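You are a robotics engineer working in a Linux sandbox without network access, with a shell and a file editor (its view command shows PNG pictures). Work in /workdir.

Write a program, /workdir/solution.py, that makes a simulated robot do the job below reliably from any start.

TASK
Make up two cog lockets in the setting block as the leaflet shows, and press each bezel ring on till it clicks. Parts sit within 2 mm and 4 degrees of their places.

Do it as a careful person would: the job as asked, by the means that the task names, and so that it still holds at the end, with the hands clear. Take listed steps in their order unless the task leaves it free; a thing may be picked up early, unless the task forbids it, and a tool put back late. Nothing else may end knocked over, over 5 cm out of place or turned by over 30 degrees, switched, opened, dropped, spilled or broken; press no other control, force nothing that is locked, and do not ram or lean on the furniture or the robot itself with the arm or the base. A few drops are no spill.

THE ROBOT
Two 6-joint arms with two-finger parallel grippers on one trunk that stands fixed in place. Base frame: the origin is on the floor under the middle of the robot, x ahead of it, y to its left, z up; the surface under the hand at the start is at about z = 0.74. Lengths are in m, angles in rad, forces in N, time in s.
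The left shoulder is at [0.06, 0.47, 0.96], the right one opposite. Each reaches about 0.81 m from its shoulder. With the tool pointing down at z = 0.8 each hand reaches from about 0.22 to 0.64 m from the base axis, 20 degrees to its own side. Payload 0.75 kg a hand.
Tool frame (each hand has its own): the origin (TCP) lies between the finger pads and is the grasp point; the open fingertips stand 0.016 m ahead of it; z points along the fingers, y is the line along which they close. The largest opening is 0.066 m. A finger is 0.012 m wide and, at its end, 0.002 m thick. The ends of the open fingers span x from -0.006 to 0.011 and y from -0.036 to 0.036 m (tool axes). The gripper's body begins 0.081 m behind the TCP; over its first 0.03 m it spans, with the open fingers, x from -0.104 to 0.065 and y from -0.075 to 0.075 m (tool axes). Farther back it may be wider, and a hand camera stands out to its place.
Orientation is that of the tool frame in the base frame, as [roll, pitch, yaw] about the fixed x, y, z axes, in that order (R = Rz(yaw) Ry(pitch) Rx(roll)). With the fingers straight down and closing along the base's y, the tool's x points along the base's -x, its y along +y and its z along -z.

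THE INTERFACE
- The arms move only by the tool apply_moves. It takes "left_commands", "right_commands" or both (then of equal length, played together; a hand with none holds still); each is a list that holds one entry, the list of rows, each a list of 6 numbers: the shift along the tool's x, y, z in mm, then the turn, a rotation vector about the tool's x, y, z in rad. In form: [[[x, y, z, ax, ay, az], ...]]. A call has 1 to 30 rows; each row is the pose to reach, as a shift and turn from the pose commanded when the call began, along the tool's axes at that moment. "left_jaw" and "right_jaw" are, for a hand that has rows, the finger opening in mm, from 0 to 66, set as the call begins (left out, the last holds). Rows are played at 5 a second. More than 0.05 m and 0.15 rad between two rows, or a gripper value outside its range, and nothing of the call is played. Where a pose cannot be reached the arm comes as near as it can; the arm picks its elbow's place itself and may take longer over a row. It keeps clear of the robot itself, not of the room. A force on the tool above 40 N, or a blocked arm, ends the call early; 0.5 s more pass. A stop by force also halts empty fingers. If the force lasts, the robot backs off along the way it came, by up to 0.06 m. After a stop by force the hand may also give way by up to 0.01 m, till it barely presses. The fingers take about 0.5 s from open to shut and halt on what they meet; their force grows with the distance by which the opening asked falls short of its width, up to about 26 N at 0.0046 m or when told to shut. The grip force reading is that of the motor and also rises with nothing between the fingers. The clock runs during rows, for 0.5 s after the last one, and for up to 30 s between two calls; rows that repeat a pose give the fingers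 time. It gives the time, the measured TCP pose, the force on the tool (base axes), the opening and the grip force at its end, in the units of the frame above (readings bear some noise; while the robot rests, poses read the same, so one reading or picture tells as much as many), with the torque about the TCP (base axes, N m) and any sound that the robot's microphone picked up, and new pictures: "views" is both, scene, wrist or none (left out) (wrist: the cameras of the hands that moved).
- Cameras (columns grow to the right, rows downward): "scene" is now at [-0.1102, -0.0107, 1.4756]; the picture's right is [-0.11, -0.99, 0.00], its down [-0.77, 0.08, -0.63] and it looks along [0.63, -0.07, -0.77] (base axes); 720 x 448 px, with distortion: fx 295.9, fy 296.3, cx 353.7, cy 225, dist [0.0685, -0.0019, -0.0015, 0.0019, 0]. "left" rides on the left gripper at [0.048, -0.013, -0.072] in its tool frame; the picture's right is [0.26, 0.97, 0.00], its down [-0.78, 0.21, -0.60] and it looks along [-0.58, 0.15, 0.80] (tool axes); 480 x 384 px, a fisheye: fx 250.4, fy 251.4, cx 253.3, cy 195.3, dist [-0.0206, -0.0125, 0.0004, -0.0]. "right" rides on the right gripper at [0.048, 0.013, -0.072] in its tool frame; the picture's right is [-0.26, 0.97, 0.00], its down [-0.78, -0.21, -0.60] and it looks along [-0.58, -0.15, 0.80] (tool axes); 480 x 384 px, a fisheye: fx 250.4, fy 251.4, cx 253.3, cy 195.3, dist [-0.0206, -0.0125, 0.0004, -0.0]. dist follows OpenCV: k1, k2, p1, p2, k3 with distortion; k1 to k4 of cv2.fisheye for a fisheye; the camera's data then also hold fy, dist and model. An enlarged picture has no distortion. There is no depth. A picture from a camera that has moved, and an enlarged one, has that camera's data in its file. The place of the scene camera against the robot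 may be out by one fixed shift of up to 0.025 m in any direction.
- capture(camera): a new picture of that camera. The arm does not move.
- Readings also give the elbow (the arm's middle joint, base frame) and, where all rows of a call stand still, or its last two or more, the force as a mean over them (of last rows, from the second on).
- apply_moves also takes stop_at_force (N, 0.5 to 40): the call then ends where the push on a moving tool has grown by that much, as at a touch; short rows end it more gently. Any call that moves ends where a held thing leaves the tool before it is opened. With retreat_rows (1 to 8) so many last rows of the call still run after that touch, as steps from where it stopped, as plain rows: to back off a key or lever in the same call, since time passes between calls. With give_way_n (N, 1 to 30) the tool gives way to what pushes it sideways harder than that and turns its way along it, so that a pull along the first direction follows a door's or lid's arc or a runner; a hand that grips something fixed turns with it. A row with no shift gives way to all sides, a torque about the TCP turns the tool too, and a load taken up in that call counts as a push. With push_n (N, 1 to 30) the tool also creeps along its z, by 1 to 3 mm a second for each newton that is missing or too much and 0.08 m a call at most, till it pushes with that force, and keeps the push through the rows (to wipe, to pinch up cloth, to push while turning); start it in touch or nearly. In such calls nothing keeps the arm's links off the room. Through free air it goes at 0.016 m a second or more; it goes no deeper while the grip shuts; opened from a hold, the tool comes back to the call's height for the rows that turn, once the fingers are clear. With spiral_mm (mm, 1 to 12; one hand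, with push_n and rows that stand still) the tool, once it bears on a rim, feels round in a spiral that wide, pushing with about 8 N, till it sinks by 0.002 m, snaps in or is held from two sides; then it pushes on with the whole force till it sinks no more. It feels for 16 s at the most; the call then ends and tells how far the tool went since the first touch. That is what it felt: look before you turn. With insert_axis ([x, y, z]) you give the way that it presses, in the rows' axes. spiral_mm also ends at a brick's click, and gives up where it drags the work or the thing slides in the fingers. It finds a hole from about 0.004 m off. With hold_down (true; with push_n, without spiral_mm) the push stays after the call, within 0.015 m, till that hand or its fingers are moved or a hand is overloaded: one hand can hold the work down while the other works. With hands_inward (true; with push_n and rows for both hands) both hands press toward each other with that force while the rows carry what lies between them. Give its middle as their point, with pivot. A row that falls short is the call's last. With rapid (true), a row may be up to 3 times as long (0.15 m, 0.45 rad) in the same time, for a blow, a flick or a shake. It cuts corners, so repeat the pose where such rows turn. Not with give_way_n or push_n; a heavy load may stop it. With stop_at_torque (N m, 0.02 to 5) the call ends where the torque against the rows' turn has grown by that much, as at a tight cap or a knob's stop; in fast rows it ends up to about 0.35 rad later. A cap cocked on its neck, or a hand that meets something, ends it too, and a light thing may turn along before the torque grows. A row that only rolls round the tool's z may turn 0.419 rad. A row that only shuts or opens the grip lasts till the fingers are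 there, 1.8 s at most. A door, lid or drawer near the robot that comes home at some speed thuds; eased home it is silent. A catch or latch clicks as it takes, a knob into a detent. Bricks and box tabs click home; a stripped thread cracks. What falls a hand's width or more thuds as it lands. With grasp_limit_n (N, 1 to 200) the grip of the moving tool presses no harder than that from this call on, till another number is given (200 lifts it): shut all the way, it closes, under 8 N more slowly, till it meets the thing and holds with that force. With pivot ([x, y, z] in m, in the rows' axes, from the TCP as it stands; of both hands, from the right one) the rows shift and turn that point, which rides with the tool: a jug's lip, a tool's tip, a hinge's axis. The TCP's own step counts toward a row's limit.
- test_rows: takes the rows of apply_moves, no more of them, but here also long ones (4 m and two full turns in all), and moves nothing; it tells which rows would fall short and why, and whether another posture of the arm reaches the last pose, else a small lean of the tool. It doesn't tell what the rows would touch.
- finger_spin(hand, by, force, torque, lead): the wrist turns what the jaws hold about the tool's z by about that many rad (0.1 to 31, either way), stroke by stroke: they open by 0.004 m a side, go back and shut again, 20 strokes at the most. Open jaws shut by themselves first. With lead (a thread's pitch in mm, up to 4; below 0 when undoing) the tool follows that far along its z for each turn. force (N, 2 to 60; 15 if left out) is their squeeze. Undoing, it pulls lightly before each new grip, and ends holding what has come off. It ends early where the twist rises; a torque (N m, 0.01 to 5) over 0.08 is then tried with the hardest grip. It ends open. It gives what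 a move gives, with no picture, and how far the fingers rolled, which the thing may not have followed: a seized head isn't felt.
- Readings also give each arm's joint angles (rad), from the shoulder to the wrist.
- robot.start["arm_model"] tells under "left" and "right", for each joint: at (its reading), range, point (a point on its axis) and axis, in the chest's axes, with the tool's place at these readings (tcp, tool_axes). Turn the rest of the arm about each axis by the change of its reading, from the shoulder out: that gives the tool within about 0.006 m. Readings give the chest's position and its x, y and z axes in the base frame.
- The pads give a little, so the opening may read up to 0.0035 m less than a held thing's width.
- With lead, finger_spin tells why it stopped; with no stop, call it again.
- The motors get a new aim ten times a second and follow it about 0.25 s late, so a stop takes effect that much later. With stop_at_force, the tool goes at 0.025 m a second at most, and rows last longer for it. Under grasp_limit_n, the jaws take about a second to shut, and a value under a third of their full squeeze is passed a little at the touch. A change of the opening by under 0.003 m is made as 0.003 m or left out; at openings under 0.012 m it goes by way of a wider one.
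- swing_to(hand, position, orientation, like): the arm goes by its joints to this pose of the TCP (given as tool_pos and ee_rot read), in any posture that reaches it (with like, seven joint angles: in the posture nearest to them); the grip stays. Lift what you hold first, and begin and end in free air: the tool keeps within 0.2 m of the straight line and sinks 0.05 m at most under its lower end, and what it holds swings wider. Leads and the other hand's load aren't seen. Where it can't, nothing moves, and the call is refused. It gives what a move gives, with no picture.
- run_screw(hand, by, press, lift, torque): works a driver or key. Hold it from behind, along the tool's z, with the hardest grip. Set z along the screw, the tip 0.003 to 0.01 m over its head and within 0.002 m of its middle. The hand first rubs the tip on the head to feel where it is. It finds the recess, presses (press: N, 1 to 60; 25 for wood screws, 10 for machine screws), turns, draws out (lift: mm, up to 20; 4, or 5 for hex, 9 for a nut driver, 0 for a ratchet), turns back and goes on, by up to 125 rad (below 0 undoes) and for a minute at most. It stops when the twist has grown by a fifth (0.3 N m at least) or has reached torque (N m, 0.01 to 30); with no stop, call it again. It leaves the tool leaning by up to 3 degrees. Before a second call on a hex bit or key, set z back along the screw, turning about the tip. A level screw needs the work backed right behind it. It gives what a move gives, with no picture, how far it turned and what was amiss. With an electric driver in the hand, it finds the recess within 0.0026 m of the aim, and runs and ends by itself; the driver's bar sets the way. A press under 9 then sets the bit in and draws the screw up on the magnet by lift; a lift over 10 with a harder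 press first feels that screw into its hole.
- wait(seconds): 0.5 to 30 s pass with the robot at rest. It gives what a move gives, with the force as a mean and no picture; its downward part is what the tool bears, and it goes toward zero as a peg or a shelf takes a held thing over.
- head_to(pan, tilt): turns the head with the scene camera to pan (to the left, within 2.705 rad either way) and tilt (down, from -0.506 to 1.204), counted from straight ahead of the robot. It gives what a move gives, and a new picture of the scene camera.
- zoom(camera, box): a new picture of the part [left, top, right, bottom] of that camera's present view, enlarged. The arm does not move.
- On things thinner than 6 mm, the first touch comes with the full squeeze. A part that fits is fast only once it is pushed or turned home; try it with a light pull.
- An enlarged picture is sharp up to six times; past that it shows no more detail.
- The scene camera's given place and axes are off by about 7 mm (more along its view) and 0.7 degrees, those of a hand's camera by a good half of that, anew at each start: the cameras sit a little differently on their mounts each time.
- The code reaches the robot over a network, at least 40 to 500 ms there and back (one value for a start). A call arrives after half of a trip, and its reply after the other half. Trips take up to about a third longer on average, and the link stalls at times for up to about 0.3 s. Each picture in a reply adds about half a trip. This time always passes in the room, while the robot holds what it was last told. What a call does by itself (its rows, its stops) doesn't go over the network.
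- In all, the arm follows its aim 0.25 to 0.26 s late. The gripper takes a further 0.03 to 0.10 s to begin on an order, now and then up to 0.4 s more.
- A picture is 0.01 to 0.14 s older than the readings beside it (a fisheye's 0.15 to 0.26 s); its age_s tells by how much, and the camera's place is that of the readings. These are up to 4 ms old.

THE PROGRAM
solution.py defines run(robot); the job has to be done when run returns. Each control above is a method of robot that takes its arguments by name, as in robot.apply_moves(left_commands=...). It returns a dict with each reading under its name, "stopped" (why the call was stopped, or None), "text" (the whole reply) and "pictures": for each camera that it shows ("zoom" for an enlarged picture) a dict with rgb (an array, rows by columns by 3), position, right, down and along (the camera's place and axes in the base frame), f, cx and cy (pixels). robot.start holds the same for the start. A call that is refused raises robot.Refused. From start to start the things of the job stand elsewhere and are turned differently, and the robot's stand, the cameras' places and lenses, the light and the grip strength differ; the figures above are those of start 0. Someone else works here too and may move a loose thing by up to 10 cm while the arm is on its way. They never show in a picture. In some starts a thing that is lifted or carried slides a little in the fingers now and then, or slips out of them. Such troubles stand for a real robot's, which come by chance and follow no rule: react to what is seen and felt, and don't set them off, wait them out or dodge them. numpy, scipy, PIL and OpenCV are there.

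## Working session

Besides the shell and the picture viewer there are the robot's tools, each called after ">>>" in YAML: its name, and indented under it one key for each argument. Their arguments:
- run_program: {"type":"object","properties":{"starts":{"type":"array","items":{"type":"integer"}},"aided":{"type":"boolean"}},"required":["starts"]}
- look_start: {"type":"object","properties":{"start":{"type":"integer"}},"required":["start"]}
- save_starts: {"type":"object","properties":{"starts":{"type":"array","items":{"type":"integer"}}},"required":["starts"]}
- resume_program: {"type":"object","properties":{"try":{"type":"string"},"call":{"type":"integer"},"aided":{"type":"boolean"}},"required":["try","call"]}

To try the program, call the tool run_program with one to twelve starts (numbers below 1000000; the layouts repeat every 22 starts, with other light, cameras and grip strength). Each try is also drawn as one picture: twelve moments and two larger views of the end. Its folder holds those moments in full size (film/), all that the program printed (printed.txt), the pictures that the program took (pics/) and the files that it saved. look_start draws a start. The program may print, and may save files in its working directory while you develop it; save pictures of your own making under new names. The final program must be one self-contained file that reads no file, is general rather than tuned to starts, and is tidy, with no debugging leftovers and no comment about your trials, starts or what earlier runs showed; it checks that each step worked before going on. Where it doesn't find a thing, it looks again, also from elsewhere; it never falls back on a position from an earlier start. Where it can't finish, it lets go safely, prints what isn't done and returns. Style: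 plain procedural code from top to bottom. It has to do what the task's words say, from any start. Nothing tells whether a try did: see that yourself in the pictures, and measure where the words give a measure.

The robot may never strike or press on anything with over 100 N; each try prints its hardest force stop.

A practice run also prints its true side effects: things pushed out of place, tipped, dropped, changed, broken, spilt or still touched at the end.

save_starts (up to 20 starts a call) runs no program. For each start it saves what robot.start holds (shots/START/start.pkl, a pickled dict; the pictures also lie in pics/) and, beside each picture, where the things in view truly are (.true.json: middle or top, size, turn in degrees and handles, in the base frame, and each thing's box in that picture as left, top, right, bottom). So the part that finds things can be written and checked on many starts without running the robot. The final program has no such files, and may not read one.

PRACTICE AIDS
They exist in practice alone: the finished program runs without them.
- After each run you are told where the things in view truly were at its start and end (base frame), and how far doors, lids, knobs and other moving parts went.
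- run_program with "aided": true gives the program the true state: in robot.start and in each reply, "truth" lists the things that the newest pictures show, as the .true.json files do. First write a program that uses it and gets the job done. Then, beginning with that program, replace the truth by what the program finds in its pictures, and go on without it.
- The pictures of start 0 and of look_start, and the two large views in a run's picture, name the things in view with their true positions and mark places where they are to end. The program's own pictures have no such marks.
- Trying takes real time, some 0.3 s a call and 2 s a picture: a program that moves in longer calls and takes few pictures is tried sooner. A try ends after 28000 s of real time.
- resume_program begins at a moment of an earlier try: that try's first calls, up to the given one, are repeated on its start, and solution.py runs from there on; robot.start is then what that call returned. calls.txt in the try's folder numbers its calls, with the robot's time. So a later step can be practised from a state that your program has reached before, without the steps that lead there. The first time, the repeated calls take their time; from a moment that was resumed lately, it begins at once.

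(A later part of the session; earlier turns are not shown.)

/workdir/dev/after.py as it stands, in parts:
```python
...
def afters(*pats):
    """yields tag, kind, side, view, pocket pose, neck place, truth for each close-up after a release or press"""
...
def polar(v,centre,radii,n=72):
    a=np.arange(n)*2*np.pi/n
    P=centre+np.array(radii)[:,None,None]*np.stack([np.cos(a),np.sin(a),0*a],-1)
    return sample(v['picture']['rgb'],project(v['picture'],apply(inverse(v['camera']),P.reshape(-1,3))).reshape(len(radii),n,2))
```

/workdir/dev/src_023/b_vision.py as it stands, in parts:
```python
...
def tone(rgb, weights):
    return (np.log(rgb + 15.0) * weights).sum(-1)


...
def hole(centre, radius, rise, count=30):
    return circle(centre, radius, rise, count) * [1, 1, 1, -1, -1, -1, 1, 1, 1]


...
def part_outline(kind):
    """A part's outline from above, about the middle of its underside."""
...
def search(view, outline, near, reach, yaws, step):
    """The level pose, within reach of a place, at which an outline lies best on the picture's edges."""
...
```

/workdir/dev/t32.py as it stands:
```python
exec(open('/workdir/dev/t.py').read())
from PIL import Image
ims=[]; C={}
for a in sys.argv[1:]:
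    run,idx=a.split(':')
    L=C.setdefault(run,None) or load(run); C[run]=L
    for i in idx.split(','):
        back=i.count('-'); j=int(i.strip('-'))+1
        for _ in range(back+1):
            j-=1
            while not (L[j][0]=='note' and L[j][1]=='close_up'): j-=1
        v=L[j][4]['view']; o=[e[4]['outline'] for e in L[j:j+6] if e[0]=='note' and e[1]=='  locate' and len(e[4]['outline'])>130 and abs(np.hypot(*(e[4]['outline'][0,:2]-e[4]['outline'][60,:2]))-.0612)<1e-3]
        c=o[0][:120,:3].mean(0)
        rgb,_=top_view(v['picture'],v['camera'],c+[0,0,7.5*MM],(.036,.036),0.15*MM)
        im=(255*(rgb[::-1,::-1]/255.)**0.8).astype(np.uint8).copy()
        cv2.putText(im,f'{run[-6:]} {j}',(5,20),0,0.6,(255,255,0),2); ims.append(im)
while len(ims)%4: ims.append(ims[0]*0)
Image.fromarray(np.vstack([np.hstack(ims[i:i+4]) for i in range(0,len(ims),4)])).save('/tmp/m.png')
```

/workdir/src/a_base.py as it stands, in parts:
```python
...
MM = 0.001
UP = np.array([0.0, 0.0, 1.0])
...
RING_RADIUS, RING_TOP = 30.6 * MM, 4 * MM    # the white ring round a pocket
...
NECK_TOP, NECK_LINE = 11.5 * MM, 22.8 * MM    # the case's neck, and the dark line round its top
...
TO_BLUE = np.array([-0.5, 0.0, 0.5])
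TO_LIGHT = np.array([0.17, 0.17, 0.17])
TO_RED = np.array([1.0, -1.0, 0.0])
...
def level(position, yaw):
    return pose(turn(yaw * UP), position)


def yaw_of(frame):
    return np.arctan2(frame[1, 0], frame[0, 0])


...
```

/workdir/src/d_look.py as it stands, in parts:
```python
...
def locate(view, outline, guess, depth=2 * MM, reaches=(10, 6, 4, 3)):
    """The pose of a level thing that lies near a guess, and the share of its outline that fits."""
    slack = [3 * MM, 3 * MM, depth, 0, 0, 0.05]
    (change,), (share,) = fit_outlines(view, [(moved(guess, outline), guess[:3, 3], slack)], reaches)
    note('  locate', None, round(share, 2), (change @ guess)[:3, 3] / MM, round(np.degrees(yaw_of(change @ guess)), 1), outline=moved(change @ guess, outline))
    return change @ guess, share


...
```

```bash
cd /workdir; cat > dev/t40.py <<'E'
exec(open('/workdir/dev/after.py').read())
from scipy.ndimage import uniform_filter1d
R={}
teeth=part_outline('cog')[:162]
for tag,kind,side,v,pocket,neck,tr in afters('023','024'):
    if tag.startswith('023_5') or (tag.startswith('024_27') and side==1): continue
    at=lambda z: level(neck+z*MM*UP,yaw_of(pocket))
    white=polar(v,pocket[:3,3]+RING_TOP*UP,np.arange(28,30,.5)*MM)
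    if kind in('case','disc','cog'):
        w=np.median(tone(white,TO_BLUE))
        inner=polar(v,neck+7*MM*UP,np.arange(2,15,.5)*MM)
        t=uniform_filter1d(tone(polar(v,neck+NECK_TOP*UP,np.arange(21,22.4,.2)*MM),TO_BLUE).mean(0),8,mode='wrap')-w
        R.setdefault(kind,[]).append([np.median(tone(inner,TO_BLUE))-w,np.median(tone(inner,TO_RED))-np.median(tone(white,TO_RED)),t.min(),t.min()-np.median(t)])
    if kind=='cog':
        f,s=locate(v,teeth,at(5.7),depth=4*MM); R.setdefault('teeth',[]).append([np.degrees(yaw_of(f)-yaw_of(pocket))-tr[2],(f[2,3]-neck[2])/MM,s])
    if kind=='bezel':
        g,sc=search(v,part_outline('bezel'),neck+9.5*MM*UP,8*MM,[0],0.25*MM)
        f,s=locate(v,part_outline('bezel'),g,depth=2*MM)
        if s<0.88 or np.hypot(*(f[:2,3]-neck[:2]))>0.7*MM or tr[3]>1: print(tag,tr,round(sc,2),round(s,2),(f[:3,3]-neck)/MM)
    if kind=='pressed':
        f,s=locate(v,part_outline('bezel'),at(8.5),depth=4*MM); c=f[:3,3]*[1,1,0]+neck*UP
        g,sc=search(v,hole(7.4*MM*UP,2.7*MM,-TO_LIGHT),c+[29.3*MM,0,0],9*MM,[0],0.1*MM); d=g[:3,3]-c
        R.setdefault('bail',[]).append([sc,np.hypot(*d[:2])/MM,np.degrees(np.arctan2(d[1],d[0])-yaw_of(pocket))-tr[1][2]])
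for k,a in R.items(): a=np.array(a); print(k,len(a),'mean',a.mean(0),'min',a.min(0),'max',a.max(0))
E
python3 dev/t40.py; python3 dev/t32.py 024_start22:200 2>/dev/null; grep -h "released" runs/024_start22/notes.txt | head -4
```

```text
023_0:484 ('bezel', [0, 0, 12], -1.0, 0) 0.51 0.71 [-0.36 -0.2  10.55]
023_0:574 ('bezel', [0, 0, 12], 0.0, 0) 0.54 0.7 [-0.69 -0.01 10.46]
023_2:518 ('bezel', [0, 0, 12], 0.0, 0) 0.58 0.87 [-0.09  0.04 10.32]
023_2:618 ('bezel', [0, -1, 12], 0.0, 0) 0.54 0.78 [-0.28 -0.11 10.57]
023_3:522 ('bezel', [0, -1, 12], -1.0, 0) 0.46 0.77 [-0.1  -0.07 10.07]
023_4:490 ('bezel', [0, 1, 12], -1.0, 0) 0.64 0.82 [-0.14  1.2  10.05]
023_4:590 ('bezel', [2, -1, 13], -1.0, 5) 0.5 0.73 [ 1.46 -0.65 10.31]
023_8:489 ('bezel', [0, 0, 12], 0.0, 0) 0.51 0.81 [ 0.41  0.05 10.06]
023_8:585 ('bezel', [0, 0, 12], -2.0, 0) 0.5 0.8 [-0.89 -0.35 10.33]
024_26:634 ('bezel', [-1, 0, 12], 18.0, 0) 0.61 0.88 [ 0.12 -0.02 10.04]
024_28:779 ('bezel', [-1, 0, 12], -19.0, 0) 0.53 0.63 [-0.52  0.15  9.66]
024_30:685 ('bezel', [-1, -1, 12], 20.0, 0) 0.71 0.99 [-0.79  0.23 10.07]
024_30:793 ('bezel', [-1, 0, 12], -19.0, 0) 0.59 0.72 [-0.24 -0.   10.38]
case 37 mean [-0.06  0.03 -0.1  -0.06] min [-0.14 -0.01 -0.16 -0.12] max [-0.    0.07 -0.05 -0.02]
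disc 37 mean [-0.7   0.18 -0.26 -0.16] min [-0.8   0.14 -0.41 -0.32] max [-0.53  0.22 -0.13 -0.05]
cog 37 mean [-0.84  0.55 -0.19 -0.1 ] min [-0.91  0.51 -0.35 -0.25] max [-0.73  0.61 -0.09 -0.03]
teeth 37 mean [-0.91  6.57  0.85] min [-1.47  5.88  0.77] max [-0.23  7.    0.98]
bail 34 mean [ 0.75 29.08 -0.  ] min [ 0.49 28.4  -0.62] max [ 0.85 29.32  1.13]
69 released r 0.75 [-0.2  0.   0. ] ('case', [4, 0, 6], 1.0, 0)
126 released r 0.72 [ 0.1 -0.3  0. ] ('case', [4, 0, 6], 0.0, 0)
211 released r 0.74 [-0.2 -0.1  0. ] ('disc', [0, 0, 5], 18.0, 0)
265 released l 0.73 [ 0.3 -0.1  0. ] ('disc', [0, 0, 5], -8.0, 0)
```

```bash
cd /workdir; ls; ls dev src; cat src/a_base.py src/b_vision.py
```

```text
dev
pics
runs
shots
solution.py
src
start0
dev:
after.py
ba.py
ba2.py
ba3.py
build.sh
e1.py
e2.py
e3.py
e4.py
fing.py
fing2.py
fing3.py
fing4.py
harness.py
lib0.py
mont.py
prof.py
prof2.py
src_023
t.py
t1.py
t10.py
t11.py
t12.py
t13.py
t14.py
t15.py
t16.py
t17.py
t18.py
t19.py
t2.py
t20.py
t21.py
t22.py
t23.py
t24.py
t25.py
t26.py
t27.py
t28.py
t29.py
t3.py
t30.py
t31.py
t32.py
t33.py
t34.py
t35.py
t36.py
t37.py
t38.py
t39.py
t4.py
t40.py
t5.py
t6.py
t7.py
t8.py
t9.py
x1.py
x10.py
x11.py
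x2.py
x3.py
x4.py
x5.py
x6.py
x7.py
x8.py
x9.py
y1.py
y2.py

src:
a_base.py
b_vision.py
c_arm.py
d_look.py
"""Makes up two cog lockets in the setting block with two arms and their hand cameras.

The board frame has its origin on the table under the middle of the setting block, x away from
the robot, y to the left and z up. Lengths are in m and angles in rad.
"""
import cv2
import numpy as np
from scipy.ndimage import gaussian_filter1d
from scipy.spatial.transform import Rotation

MM = 0.001
UP = np.array([0.0, 0.0, 1.0])
TABLE_HEIGHT = 0.74

# The tops of the job board and the setting block: near edge, far edge, half length and height.
BOARD = MM * np.array([-74.3, 144.4, 279.3, 9])
BLOCK = MM * np.array([-41.7, 41.7, 89.8, 29.3])
POCKET = MM * np.array([0, 45, 31])    # the middle of the left pocket's floor
RING_RADIUS, RING_TOP = 30.6 * MM, 4 * MM    # the white ring round a pocket

# The parts, in the leaflet's order: where the left one's underside lies on its stand, the radius
# of the stand, the radius and height of the part's edge, how far over the fingers' corners its
# underside is to be held, how high it lies over the block in the end, and the turn after which it
# looks the same again.
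PARTS = {
    'case': dict(stand=(-15, 145, 19), post=15, radius=25.6, edge=7.4, grip=2, seat=0, period=360),
    'disc': dict(stand=(-15, 225, 21), post=11.8, radius=20, edge=1, grip=7, seat=4.7, period=0),
    'cog': dict(stand=(97, 65, 21), post=11.8, radius=19.5, edge=2, grip=6.5, seat=6, period=60),
    'lens': dict(stand=(80, 145, 21), post=11.8, radius=19.9, edge=3, grip=6, seat=8.5, period=0),
    'bezel': dict(stand=(80, 228, 21), post=23, radius=25.3, edge=5.5, grip=3, seat=7.4, period=0),
}
PARTS = {kind: {key: np.radians(value) if key == 'period' else MM * np.array(value) for key, value in part.items()}
         for kind, part in PARTS.items()}
NECK_TOP, NECK_LINE = 11.5 * MM, 22.8 * MM    # the case's neck, and the dark line round its top
BAIL = np.array([29.3, 0, 7.4]) * MM

# The lowest corner of a leaning finger, and the other end of its tip (tool frame, y left out).
CORNER = np.array([-0.8 * MM, 0.0, 16 * MM])
TIP_END = np.array([8.7 * MM, 0.0, 16 * MM])

# What rises outward across an edge, as weights of the logarithms of red, green and blue.
TO_BLUE = np.array([-0.5, 0.0, 0.5])
TO_LIGHT = np.array([0.17, 0.17, 0.17])
TO_RED = np.array([1.0, -1.0, 0.0])

JOINTS = [0, 1, 3, 4, 5, 6]
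STIFFNESS = np.array([200, 200, 210, 30, 95, 10])    # of the joints, in N m for each rad
ZOOM_BOX = [135, 70, 375, 262]
CLEAR, CRUISE = 53 * MM, 74 * MM    # a height over all that is on the board, and the command that keeps it
DESCENT = MM * np.array([18, 18, 10, 5, 3, 2, 1.5, 1, 0.5, 0])    # the rows of a descent, as heights


class Trouble(Exception):
    """A step that could not be done."""


# ---------------------------------------------------------------- poses

def turn(vector):
    return cv2.Rodrigues(np.asarray(vector, float))[0]


def turn_vector(rotation):
    return Rotation.from_matrix(rotation).as_rotvec()


def pose(rotation, position):
    result = np.eye(4)
    result[:3, :3], result[:3, 3] = rotation, position
    return result


def shift(vector):
    return pose(np.eye(3), vector)


def inverse(frame):
    return pose(frame[:3, :3].T, -frame[:3, :3].T @ frame[:3, 3])


def apply(frame, points):
    return np.asarray(points) @ frame[:3, :3].T + frame[:3, 3]


def level(position, yaw):
    return pose(turn(yaw * UP), position)


def yaw_of(frame):
    return np.arctan2(frame[1, 0], frame[0, 0])


def motion(twist, pivot):
    rotation = turn(twist[3:])
    return pose(rotation, pivot - rotation @ pivot + twist[:3])


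# ---------------------------------------------------------------- pictures

def camera_pose(picture):
    axes = np.column_stack([picture['right'], picture['down'], picture['along']])
    left, _, right = np.linalg.svd(axes)
    return pose(left @ right, picture['position'])


def project(picture, points):
    """Pixels of points given in the camera's frame."""
    x, y, z = np.atleast_2d(points).T
    if picture.get('model') == 'fisheye':
        radius = np.hypot(x, y) + 1e-12
        angle = np.arctan2(radius, z)
        scale = angle * np.polyval([*picture['dist'][::-1], 1], angle ** 2) / radius
        x, y = x * scale, y * scale
    else:
        x, y = x / np.maximum(z, 1e-3), y / np.maximum(z, 1e-3)
        if 'dist' in picture:
            k1, k2, p1, p2, k3 = picture['dist']
            r2 = x * x + y * y
            scale = np.polyval([k3, k2, k1, 1], r2)
            x, y = (x * scale + 2 * p1 * x * y + p2 * (r2 + 2 * x * x),
                    y * scale + 2 * p2 * x * y + p1 * (r2 + 2 * y * y))
    return np.column_stack([picture['f'] * x + picture['cx'],
                            picture.get('fy', picture['f']) * y + picture['cy']])


def sample(image, pixels):
    pixels = pixels.astype(np.float32)
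    return cv2.remap(image.astype(np.float32), pixels[..., 0], pixels[..., 1], cv2.INTER_LINEAR)


def tone(rgb, weights):
    return (np.log(rgb + 15.0) * weights).sum(-1)


def top_view(picture, camera, centre, half, step):
    """The picture as seen from above on the level of centre; rows run along x, columns along y."""
    x, y = (np.arange(-round(h / step), round(h / step) + 1) * step for h in half)
    grid = np.stack(np.meshgrid(x, y, [0.0], indexing='ij'), -1)[:, :, 0] + centre
    pixels = project(picture, apply(inverse(camera), grid.reshape(-1, 3)))
    return sample(picture['rgb'], pixels.reshape(len(x), len(y), 2)), grid


# An outline is an array with a row for each edge point: its place, its direction (anticlockwise
# from above) and what rises outward across it.

def line(start, end, rise, count=40):
    start, end = np.array(start, float), np.array(end, float)
    along = (end - start) / np.linalg.norm(end - start)
    return np.column_stack([np.linspace(start, end, count + 2)[1:-1], np.tile([*along, *rise], (count, 1))])


def circle(centre, radius, rise, count=90):
    angle = np.arange(count) * 2 * np.pi / count
    out = np.column_stack([np.cos(angle), np.sin(angle), 0 * angle])
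    return np.column_stack([centre + radius * out, np.cross(UP, out), np.tile(rise, (count, 1))])


def rectangle(size, rise):
    near, far, half, height = size
    corners = np.array([(near, -half, height), (far, -half, height), (far, half, height), (near, half, height)])
    return np.vstack([line(a, b, rise, int(np.linalg.norm(b - a) / (2.5 * MM)))
                      for a, b in zip(corners, np.roll(corners, -1, 0))])


def far_side(outline, eye):
    """The part of a top face's outline whose wall is turned away from the eye."""
    return outline[((eye - outline[:, :3]) * np.cross(outline[:, 3:6], UP)).sum(1) < 0]


def moved(frame, outline):
    return np.column_stack([apply(frame, outline[:, :3]), outline[:, 3:6] @ frame[:3, :3].T, outline[:, 6:]])


def find_edges(picture, pixels, normals, rises, reach):
    """How far along its normal each edge lies in the picture, and whether it is there at all."""
    steps = np.arange(-reach - 3, reach + 3.1, 0.5)
    rgb = sample(picture['rgb'], pixels[:, None] + steps[:, None] * normals[:, None])
    blur = 2 * np.clip(reach / 7, 0.9, 3)
    profile = tone(rgb, rises[:, None])
    slope = gaussian_filter1d(profile, blur, axis=1, order=1) * blur
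    score = slope
    if reach <= 4:
        score = np.linalg.norm(gaussian_filter1d(rgb, blur, axis=1, order=1), axis=2) * (slope > 0)
    best = (score * (1 - 0.4 * (steps / reach) ** 2))[:, 6:-6].argmax(1) + 6
    rows = np.arange(len(best))
    before, peak, after = (score[rows, best + k] for k in (-1, 0, 1))
    fine = np.clip(0.5 * (before - after) / np.minimum(before - 2 * peak + after, -1e-9), -1, 1)
    return steps[best] + 0.5 * fine, (slope[rows, best] > 0.015) & (np.abs(steps[best]) < reach)


def fit_outlines(view, bodies, reaches):
    """The motions that lay outlines on a view's edges, and the share of each that then fits.

    A body is an outline, a pivot, and how far it is likely to shift and to turn about the pivot on
    each axis. Further bodies ride on the first.
    """
    picture, to_camera = view['picture'], inverse(view['camera'])
    height, width = view['hidden'].shape
    outlines, pivots, slack = zip(*bodies)
    owner = np.repeat(range(len(bodies)), [len(outline) for outline in outlines])
    twist = np.zeros(6 * len(bodies))

    def motions(twist):
        first, *others = map(motion, twist.reshape(-1, 6) * slack, pivots)
        return [first] + [first @ other for other in others]

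    def placed(twist):
        return np.vstack([moved(to_camera @ change, outline) for change, outline in zip(motions(twist), outlines)])

    def misses(twist):
        return (project(picture, placed(twist)[seen, :3]) * normals).sum(1) - goals

    for reach in reaches:
        now = placed(twist)
        pixels = project(picture, now[:, :3])
        seen = (now[:, 2] > 0.02) & (pixels > 6).all(1) & (pixels < [width - 7, height - 7]).all(1)
        seen[seen] = ~view['hidden'][pixels[seen, 1].astype(int), pixels[seen, 0].astype(int)]
        if seen.sum() < 20:
            return motions(0 * twist), [0.0] * len(bodies)
        now, pixels = now[seen], pixels[seen]
        along = project(picture, now[:, :3] + 1e-4 * now[:, 3:6]) - pixels
        normals = along[:, ::-1] * [-1, 1] / np.linalg.norm(along, axis=1)[:, None]
        offsets, found = find_edges(picture, pixels, normals, now[:, 6:], reach)
        goals, scale = (pixels * normals).sum(1) + offsets, max(0.4, reach / 5)
        slopes = np.column_stack([(misses(twist + 1e-3 * unit) + offsets) / 1e-3 for unit in np.eye(len(twist))])
        for _ in range(6):
            miss = misses(twist)
            weights = found / (1 + (miss / scale) ** 2) / (4 * scale) ** 2
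            twist -= np.linalg.solve(slopes.T @ (slopes * weights[:, None]) + np.eye(len(twist)),
                                     slopes.T @ (weights * miss) + twist)
    fits = found & (np.abs(misses(twist)) < 1.2)
    return motions(twist), [fits[owner[seen] == k].sum() / max(40, np.sum(owner[seen] == k)) for k in range(len(bodies))]


def finger_outline(opening):
    """The edges by which the fingertips stand out in the hand camera's picture (tool frame)."""
    edges = []
    for side in (1, -1):
        across = np.array([0, side * opening / 2, 0])
        corner, end = CORNER + across, TIP_END + across
        back = end + [0, side * 3.2 * MM, 0]
        for a, b in ((corner + 18 * MM * np.array([-0.36, side * 0.10, -1]), corner), (corner, end),
                     (back, back + 12 * MM * np.array([0.215, side * 0.40, -1]))):
            edges.append(line(*(a, b)[::-side], TO_LIGHT, 20))
    return np.vstack(edges)


def finger_mask(picture, mount, opening):
    """The pixels of a hand camera's picture that the fingers or the lens's rim may cover."""
    mask = np.zeros(picture['rgb'].shape[:2], np.uint8)
    hull = MM * np.array([(11, -1, 17), (-2, -1, 17), (11, 5, 17), (-2, 5, 17),
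                          (-30, 3, -55), (22, 0, -55), (28, 36, -55), (-30, 45, -55)])
    for side in (1, -1):
        points = (hull + [0, opening / 2, 0]) * [1, side, 1]
        pixels = np.clip(project(picture, apply(inverse(mount), points)), -5000, 5000)
        cv2.fillConvexPoly(mask, cv2.convexHull(pixels.astype(np.int32)), 1)
    if picture.get('model') == 'fisheye':
        rows, columns = np.indices(mask.shape)
        mask[np.hypot(columns - picture['cx'], rows - picture['cy']) > 0.98 * picture['f']] = 1
    return cv2.dilate(mask, np.ones((7, 7), np.uint8)) > 0


def stand_place(kind, side):
    return PARTS[kind]['stand'] * [1, side, 1]


def pocket_place(side):
    return POCKET * [1, side, 1]


def hole(centre, radius, rise, count=30):
    return circle(centre, radius, rise, count) * [1, 1, 1, -1, -1, -1, 1, 1, 1]


def ring_outline():
    """The outer edge of a pocket's white ring, about the middle of the pocket's floor."""
    return circle(RING_TOP * UP, RING_RADIUS, -TO_LIGHT, 120)


def block_outline():
    rings = [moved(shift(pocket_place(side)), ring_outline()) for side in (1, -1)]
    return np.vstack(rings + [rectangle(BLOCK, TO_BLUE + TO_LIGHT)])


def part_outline(kind):
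    """A part's outline from above, about the middle of its underside."""
    top = PARTS[kind]['edge'] * UP
    rim = circle(top, PARTS[kind]['radius'], TO_BLUE, 120)
    if kind == 'case':
        loop = circle(BAIL, 5.3 * MM, TO_BLUE, 40)
        return np.vstack([rim[6:-5], loop[loop[:, 0] > 27 * MM], hole(BAIL, 2.7 * MM, TO_BLUE)])
    if kind == 'bezel':
        return circle(top, 18.5 * MM, TO_BLUE, 120)
    if kind == 'cog':
        tooth = MM * np.array([(16.8, -2.1, 2), (19.5, -1.25, 2), (19.5, 1.25, 2), (16.8, 2.1, 2)])
        tooth = np.vstack([line(a, b, -TO_RED, 3) for a, b in zip(tooth, tooth[1:])])
        window = hole(top + [0, 10.2 * MM, 0], 3.95 * MM, -TO_RED)
        return np.vstack([moved(level(0, np.radians(20 * k - 2)), tooth) for k in range(18)]
                         + [moved(level(0, np.radians(60 * k)), window) for k in range(6)])
    return rim


def board_outline(taken, eye):
    """All that stands out on the board, where taken names the parts that have left their stands."""
    edges = [rectangle(BOARD, -TO_BLUE)]
    for side in (1, -1):
        for kind, part in PARTS.items():
            place = stand_place(kind, side)
            if (kind, side) in taken or kind == 'lens':
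                edges.append(far_side(circle(place, part['post'], TO_BLUE, 40), eye))
            elif kind != 'cog':
                edges.append(far_side(circle(place + part['edge'] * UP, part['radius'], TO_BLUE, 60), eye))
    return np.vstack(edges)


def shade_map(view, rise, centre, half, step):
    """A tone of the picture as seen from above, where it is in sight, and the places of the pixels."""
    picture = view['picture']
    rgb, grid = top_view(picture, view['camera'], centre, (half, half), step)
    clear, _ = top_view(dict(picture, rgb=~view['hidden']), view['camera'], centre, (half, half), step)
    return tone(rgb, rise), cv2.erode(np.uint8(clear > 0.99), np.ones((5, 5))), grid


def search(view, outline, near, reach, yaws, step):
    """The level pose, within reach of a place, at which an outline lies best on the picture's edges."""
    size = int(np.hypot(*outline[:, :2].T).max() / step) + 1
    height = outline[:, 2].mean() * UP
    shade, clear, grid = shade_map(view, outline[0, 6:], near + height, reach + size * step, step)
    slopes = np.array(np.gradient(cv2.GaussianBlur(shade, (0, 0), 1.2)))
    slopes *= clear / (np.hypot(*slopes) + 0.02)
    beyond = np.linalg.norm(grid - near - height, axis=2) > reach
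    best, found = -1.0, None
    for yaw in yaws:
        turned = moved(level(0, yaw), outline)
        kernel = np.zeros((2 * size + 1, 2 * size + 1, 3))
        np.add.at(kernel, tuple(np.round(turned[:, :2].T / step).astype(int) + size), np.cross(turned[:, 3:6], UP))
        score = sum(cv2.filter2D(slopes[k], -1, kernel[..., k]) for k in (0, 1)) / len(outline) - beyond
        if score.max() > best:
            best, found = score.max(), level(grid.reshape(-1, 3)[score.argmax()] - height, yaw)
    return found, best


def find_neck(view, near, reach):
    """The middle of a case's underside, by the dark line round its neck, and how clear that is."""
    step, height = 0.1 * MM, (NECK_TOP - 0.2 * MM) * UP
    light, clear, grid = shade_map(view, TO_LIGHT, near + height, NECK_LINE + reach + 2 * MM, step)
    dark = np.clip((cv2.GaussianBlur(light, (0, 0), 4) - cv2.GaussianBlur(light, (0, 0), 1.2)) / 0.015, -1, 1) * clear
    radii = np.hypot(*np.indices((481, 481)) - 240) * step
    rings = [np.exp(-((radii - NECK_LINE - more * MM) / (0.12 * MM)) ** 2) for more in (-0.2, 0, 0.2)]
    score = np.max([cv2.filter2D(dark, -1, ring / ring.sum()) for ring in rings], 0)
    score -= np.linalg.norm(grid - near - height, axis=2) > reach
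    return grid.reshape(-1, 3)[score.argmax()] - height, score.max()


def find_board(picture, camera):
    """The board frame in the frame in which the camera's pose is given, or None."""
    step = 4 * MM
    rgb, grid = top_view(picture, camera, np.array([0.5, 0, TABLE_HEIGHT + BOARD[3]]), (0.5, 0.9), step)
    navy = (tone(rgb, TO_BLUE) > 0.1) & (rgb[..., 2] > 1.15 * rgb[..., 1])
    wood = tone(rgb, TO_BLUE) < -0.15
    x, y = np.meshgrid(*[np.arange(-85, 86) * step] * 2, indexing='ij')
    best, frame = 0.5, None
    for yaw in np.radians(np.arange(-40, 41, 2)):
        ahead, aside = x * np.cos(yaw) + y * np.sin(yaw), y * np.cos(yaw) - x * np.sin(yaw)
        beyond = np.maximum(np.maximum(BOARD[0] - ahead, ahead - BOARD[1]), np.abs(aside) - BOARD[2])
        inside, around = beyond < 0, (beyond > 0) & (beyond < 25 * MM)
        score = np.minimum(cv2.filter2D(navy * 1.0, -1, inside / inside.sum()) + 0.2,
                           cv2.filter2D(wood * 1.0, -1, around / around.sum()))
        if score.max() > best:
            best = score.max()
            frame = pose(turn(yaw * UP), grid.reshape(-1, 3)[score.argmax()] - BOARD[3] * UP)
    return frame
```

```bash
cd /workdir; cat src/c_arm.py src/d_look.py
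```

```text
# ---------------------------------------------------------------- arms
# A hand's frame lies midway between the lowest corners of its leaning fingers; it is level, with
# x the way the fingers lean and y the line along which they close.

def tool_in_hand(lean):
    rotation = turn([0, -lean, 0]) @ np.diag([1.0, -1.0, -1.0])
    return pose(rotation, -rotation @ CORNER)


def read_tool(reply, name):
    return pose(Rotation.from_euler('xyz', reply[name + '_ee_rot']).as_matrix(), reply[name + '_tool_pos'])


def forward(arm, angles):
    """The tool's pose at these joint angles, and its Jacobian."""
    frame, axes, points = arm['chest'], [], []
    for axis, point, change in zip(arm['axes'], arm['points'], angles - arm['zero']):
        axes.append(frame[:3, :3] @ axis)
        points.append(apply(frame, point))
        frame = frame @ motion(np.r_[0, 0, 0, axis * change], point)
    frame = frame @ arm['tool']
    return frame, np.hstack([np.cross(axes, frame[:3, 3] - points), axes]).T


def joint_angles(arm, tool, angles):
    """The joint angles, near those given, that put the tool at this pose."""
    for _ in range(100):
        frame, jacobian = forward(arm, angles)
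        error = np.r_[tool[:3, 3] - frame[:3, 3], turn_vector(tool[:3, :3] @ frame[:3, :3].T)]
        if np.abs(error).max() < 1e-6:
            return angles
        step = np.linalg.solve(jacobian.T @ jacobian + 1e-7 * np.eye(6), jacobian.T @ error)
        angles = angles + step * min(1, 0.3 / np.abs(step).max())
    raise Trouble(f"the {arm['name']} arm cannot reach its goal")


def read_angles(arm, reply):
    name = arm['name']
    return joint_angles(arm, read_tool(reply, name), np.array(reply[name + '_joint angles'])[JOINTS])


def make_arm(robot, name):
    start = robot.start
    model = start['arm_model'][name]
    axes = np.array(model['axis'])[JOINTS]
    left, _, right = np.linalg.svd(np.array(model['tool_axes']).T)
    arm = dict(robot=robot, name=name, side=1 if name == 'left' else -1, reply=start,
               chest=pose(np.array(start['chest axes']).T, start['chest position']),
               axes=axes / np.linalg.norm(axes, axis=1)[:, None], points=np.array(model['point'])[JOINTS],
               zero=np.array(model['at'])[JOINTS], tool=pose(left @ right, model['tcp']),
               fingers=np.eye(4), lag=np.zeros(6), lean=0.15)
    arm['shoulder'] = apply(arm['chest'], arm['points'][1])
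    arm['command'] = read_angles(arm, start)
    arm['mount'] = inverse(read_tool(start, name)) @ camera_pose(start['pictures'][name])
    return arm


def opening(arm):
    return arm['reply'][arm['name'] + '_grip_width']


def hand_in_tool(arm):
    return arm['fingers'] @ inverse(tool_in_hand(arm['lean']))


def hand_now(arm):
    return arm['to_board'] @ read_tool(arm['reply'], arm['name']) @ hand_in_tool(arm)


def camera_now(arm):
    return arm['to_board'] @ read_tool(arm['reply'], arm['name']) @ arm['mount']


def bearing(arm, place):
    """The direction from the arm's shoulder to a place on the board, and the distance."""
    x, y, _ = place - apply(arm['board'], arm['shoulder'])
    return np.arctan2(y, x), np.hypot(x, y)


def angles_for(arm, hand):
    """The joint angles for a hand's pose on the board, with the camera on the far side."""
    tool = inverse(arm['to_board']) @ hand @ inverse(hand_in_tool(arm))
    x, y, _ = tool[:3, 3] - arm['shoulder']
    return joint_angles(arm, tool, np.array([-arm['side'] * np.arctan2(y, x), 0.9, 1.2, 0, 0.9, -2.8]))


def play(arm, path, jaw=None, **options):
    """Commands the arm through these joint angles, a row for each."""
    name = arm['name']
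    if jaw is not None:
        options[name + '_jaw'] = float(np.clip(jaw / MM, 0, 66))
    for first in range(0, len(path), 24):
        piece, origin = path[first:first + 24], inverse(forward(arm, arm['command'])[0])
        steps = [origin @ forward(arm, angles)[0] for angles in piece]
        rows = [np.r_[step[:3, 3] / MM, turn_vector(step[:3, :3])].tolist() for step in steps]
        arm['reply'] = arm['robot'].apply_moves(**{name + '_commands': [rows]}, **options)
        arm['command'] = piece[-1]
        if arm['reply']['stopped']:
            arm['command'] = read_angles(arm, arm['reply'])
            return False
    return True


def ramp(arm, start, end, step=25 * MM):
    """Joint angles from start to end in rows short enough."""
    a, b = forward(arm, start)[0], forward(arm, end)[0]
    count = int(np.ceil(max(1, np.linalg.norm(a[:3, 3] - b[:3, 3]) / step, np.abs(end - start).sum() / 0.14)))
    return list(np.linspace(start, end, count + 1)[1:])


def go(arm, path, jaw=None):
    """Moves the arm from where it is through these joint angles, which must not end in a stop."""
    if not play(arm, ramp(arm, arm['command'], path[0]) + path[1:], jaw):
        raise Trouble(f"the {arm['name']} arm was stopped: {arm['reply']['stopped']}")


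def travel(arm, hand, jaw=None):
    """Moves the hand to a pose; friction may leave it some 0.02 m higher or lower."""
    go(arm, [angles_for(arm, hand) + arm['lag']], jaw)


def upward(arm, angles):
    """How the joints turn for each metre that the hand rises."""
    return np.linalg.solve(hand_jacobian(arm, angles), [0, 0, 1, 0, 0, 0])


def rise(arm, height=CLEAR):
    """Lifts the hand until it reads as at least this high over the table."""
    for slack in (20 * MM, 5 * MM, 5 * MM, 5 * MM):
        short = height - hand_now(arm)[2, 3]
        if short > 0:
            go(arm, [arm['command'] + (short + slack) * upward(arm, arm['command'])])


def descend(arm, hand):
    """Lifts the hand a little and lowers it onto a pose, so that the joints lag alike each time."""
    low = angles_for(arm, hand)
    go(arm, [low + arm['lag'] + height * upward(arm, low) for height in DESCENT])
    return hand[:3, 3] - hand_now(arm)[:3, 3]


def hand_jacobian(arm, angles):
    tool, jacobian = forward(arm, angles)
    lever = tool[:3, :3] @ hand_in_tool(arm)[:3, 3]
    axes = arm['to_board'][:3, :3]
    return np.vstack([axes @ (jacobian[:3] + np.cross(jacobian[3:].T, lever).T), axes @ jacobian[3:]])


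def settle(arm, hand, across, along, tries=25):
    """Descends onto a pose in free air, learning the joints' lag, until the hand reads as there.

    The waist sticks when it is to turn very little, so the other joints make up for it.
    """
    goal = angles_for(arm, hand)
    jacobian = hand_jacobian(arm, goal) * np.array([1, 1, 1, 0.02, 0.02, 0.02])[:, None]
    for attempt in range(tries):
        miss = descend(arm, hand)
        note('   settle', arm, -miss / MM, arm['lag'] * 1000)
        change = np.linalg.lstsq(jacobian[:, 1:], jacobian @ (goal - read_angles(arm, arm['reply'])), rcond=None)[0]
        arm['lag'][1:] += change * (0.9 if np.linalg.norm(miss) > 3 * MM else 0.35)
        if np.hypot(*miss[:2]) < across and abs(miss[2]) < along:
            return True
    return False


def set_jaw(arm, jaw, rows=2, ease=0.0, **options):
    """Moves the fingers; ease takes that much of the downward pull off the shoulder and elbow."""
    play(arm, [arm['command'] + ease * upward(arm, arm['command']) * [0, 1, 1, 0, 0, 0]] * rows, jaw, **options)


# ---------------------------------------------------------------- looking

def take_view(arm, picture):
    """A hand camera's picture with the camera's and the hand's pose and the pixels that are hidden."""
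    hidden = finger_mask(picture, inverse(arm['fingers']) @ arm['mount'], opening(arm))
    return dict(picture=picture, camera=camera_now(arm), hand=hand_now(arm), hidden=hidden)


def close_up(arm):
    """An enlarged view of what lies between the fingers."""
    view = take_view(arm, arm['robot'].zoom(camera=arm['name'], box=ZOOM_BOX)['pictures']['zoom'])
    note('close_up', arm, view=view)
    return view


def behind(view, kind, held):
    """The same view with the pixels of a held part hidden as well."""
    rim = circle(PARTS[kind]['edge'] * UP, PARTS[kind]['radius'] + 0.8 * MM, TO_BLUE)[:, :3]
    pixels = project(view['picture'], apply(inverse(view['camera']) @ view['hand'] @ held, rim))
    return dict(view, hidden=cv2.fillConvexPoly(np.uint8(view['hidden']), pixels.astype(np.int32), 1) > 0)


def locate(view, outline, guess, depth=2 * MM, reaches=(10, 6, 4, 3)):
    """The pose of a level thing that lies near a guess, and the share of its outline that fits."""
    slack = [3 * MM, 3 * MM, depth, 0, 0, 0.05]
    (change,), (share,) = fit_outlines(view, [(moved(guess, outline), guess[:3, 3], slack)], reaches)
    note('  locate', None, round(share, 2), (change @ guess)[:3, 3] / MM, round(np.degrees(yaw_of(change @ guess)), 1), outline=moved(change @ guess, outline))
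    return change @ guess, share


def fit_board(view, job, offset):
    """How far off a view's camera is, how the block stands, and the shares of both that fit."""
    eye = apply(offset, view['camera'][:3, 3])
    board = board_outline(job['taken'], eye), apply(offset @ view['camera'], [0, 0, 0.11]), [0.01] * 3 + [0.05] * 3
    block = far_side(moved(job['block'], block_outline()), eye), job['block'][:3, 3], [6 * MM, 6 * MM, 0, 0, 0, 0.05]
    changes, shares = fit_outlines(dict(view, camera=offset @ view['camera']), [board, block], (30, 30, 20, 12, 6, 4, 3))
    return shares, inverse(changes[0]) @ offset, inverse(changes[0]) @ changes[1] @ job['block']


def look(arm, job, kind=None, held=None, spread=0.0):
    """Finds from a wide view where the hand truly is over the board, and where the block stands."""
    view = take_view(arm, arm['robot'].capture(camera=arm['name'])['pictures'][arm['name']])
    if kind:
        view = behind(view, kind, held)
    steps = np.arange(-round(spread / 0.02), round(spread / 0.02) + 1) * 0.02
    shares, error, block = max((fit_board(view, job, shift((x, y, 0))) for x in steps for y in steps), key=lambda fit: fit[0])
    note('look', arm, np.array(shares), (error @ view['hand'] - view['hand'])[:3, 3] / MM, np.degrees(turn_vector(error[:3, :3])), 'block', block[:2, 3] / MM, round(np.degrees(yaw_of(block)), 1), view=dict(view), error=error, taken=set(job['taken']), block=job['block'])
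    if shares[0] < 0.4:
        raise Trouble('the board was not recognised')
    arm['to_board'] = error @ arm['to_board']
    if shares[1] > 0.7:
        job['block'] = block
    return dict(view, camera=camera_now(arm), hand=hand_now(arm))


def find_fingers(arm):
    """Measures where the fingers are against the hand's camera, over the bare table."""
    place = np.array([-0.135, arm['side'] * 0.26, 0.12])
    hand = level(place, bearing(arm, place)[0] + arm['side'] * 0.25)
    travel(arm, shift(0.08 * UP) @ hand, jaw=45 * MM)
    travel(arm, hand)
    picture = arm['robot'].zoom(camera=arm['name'], box=ZOOM_BOX)['pictures']['zoom']
    view = dict(picture=picture, camera=arm['mount'], hidden=np.zeros(picture['rgb'].shape[:2], bool))
    fingers = finger_outline(opening(arm)), CORNER, [6 * MM] * 3 + [0.01] * 3
    (arm['fingers'],), (share,) = fit_outlines(view, [fingers], (45, 45, 30, 20, 10, 6, 4, 3))
    note('fingers', arm, share, (apply(arm['fingers'], CORNER) - CORNER) / MM)
    if share < 0.8:
        raise Trouble('the fingers were not recognised')
```

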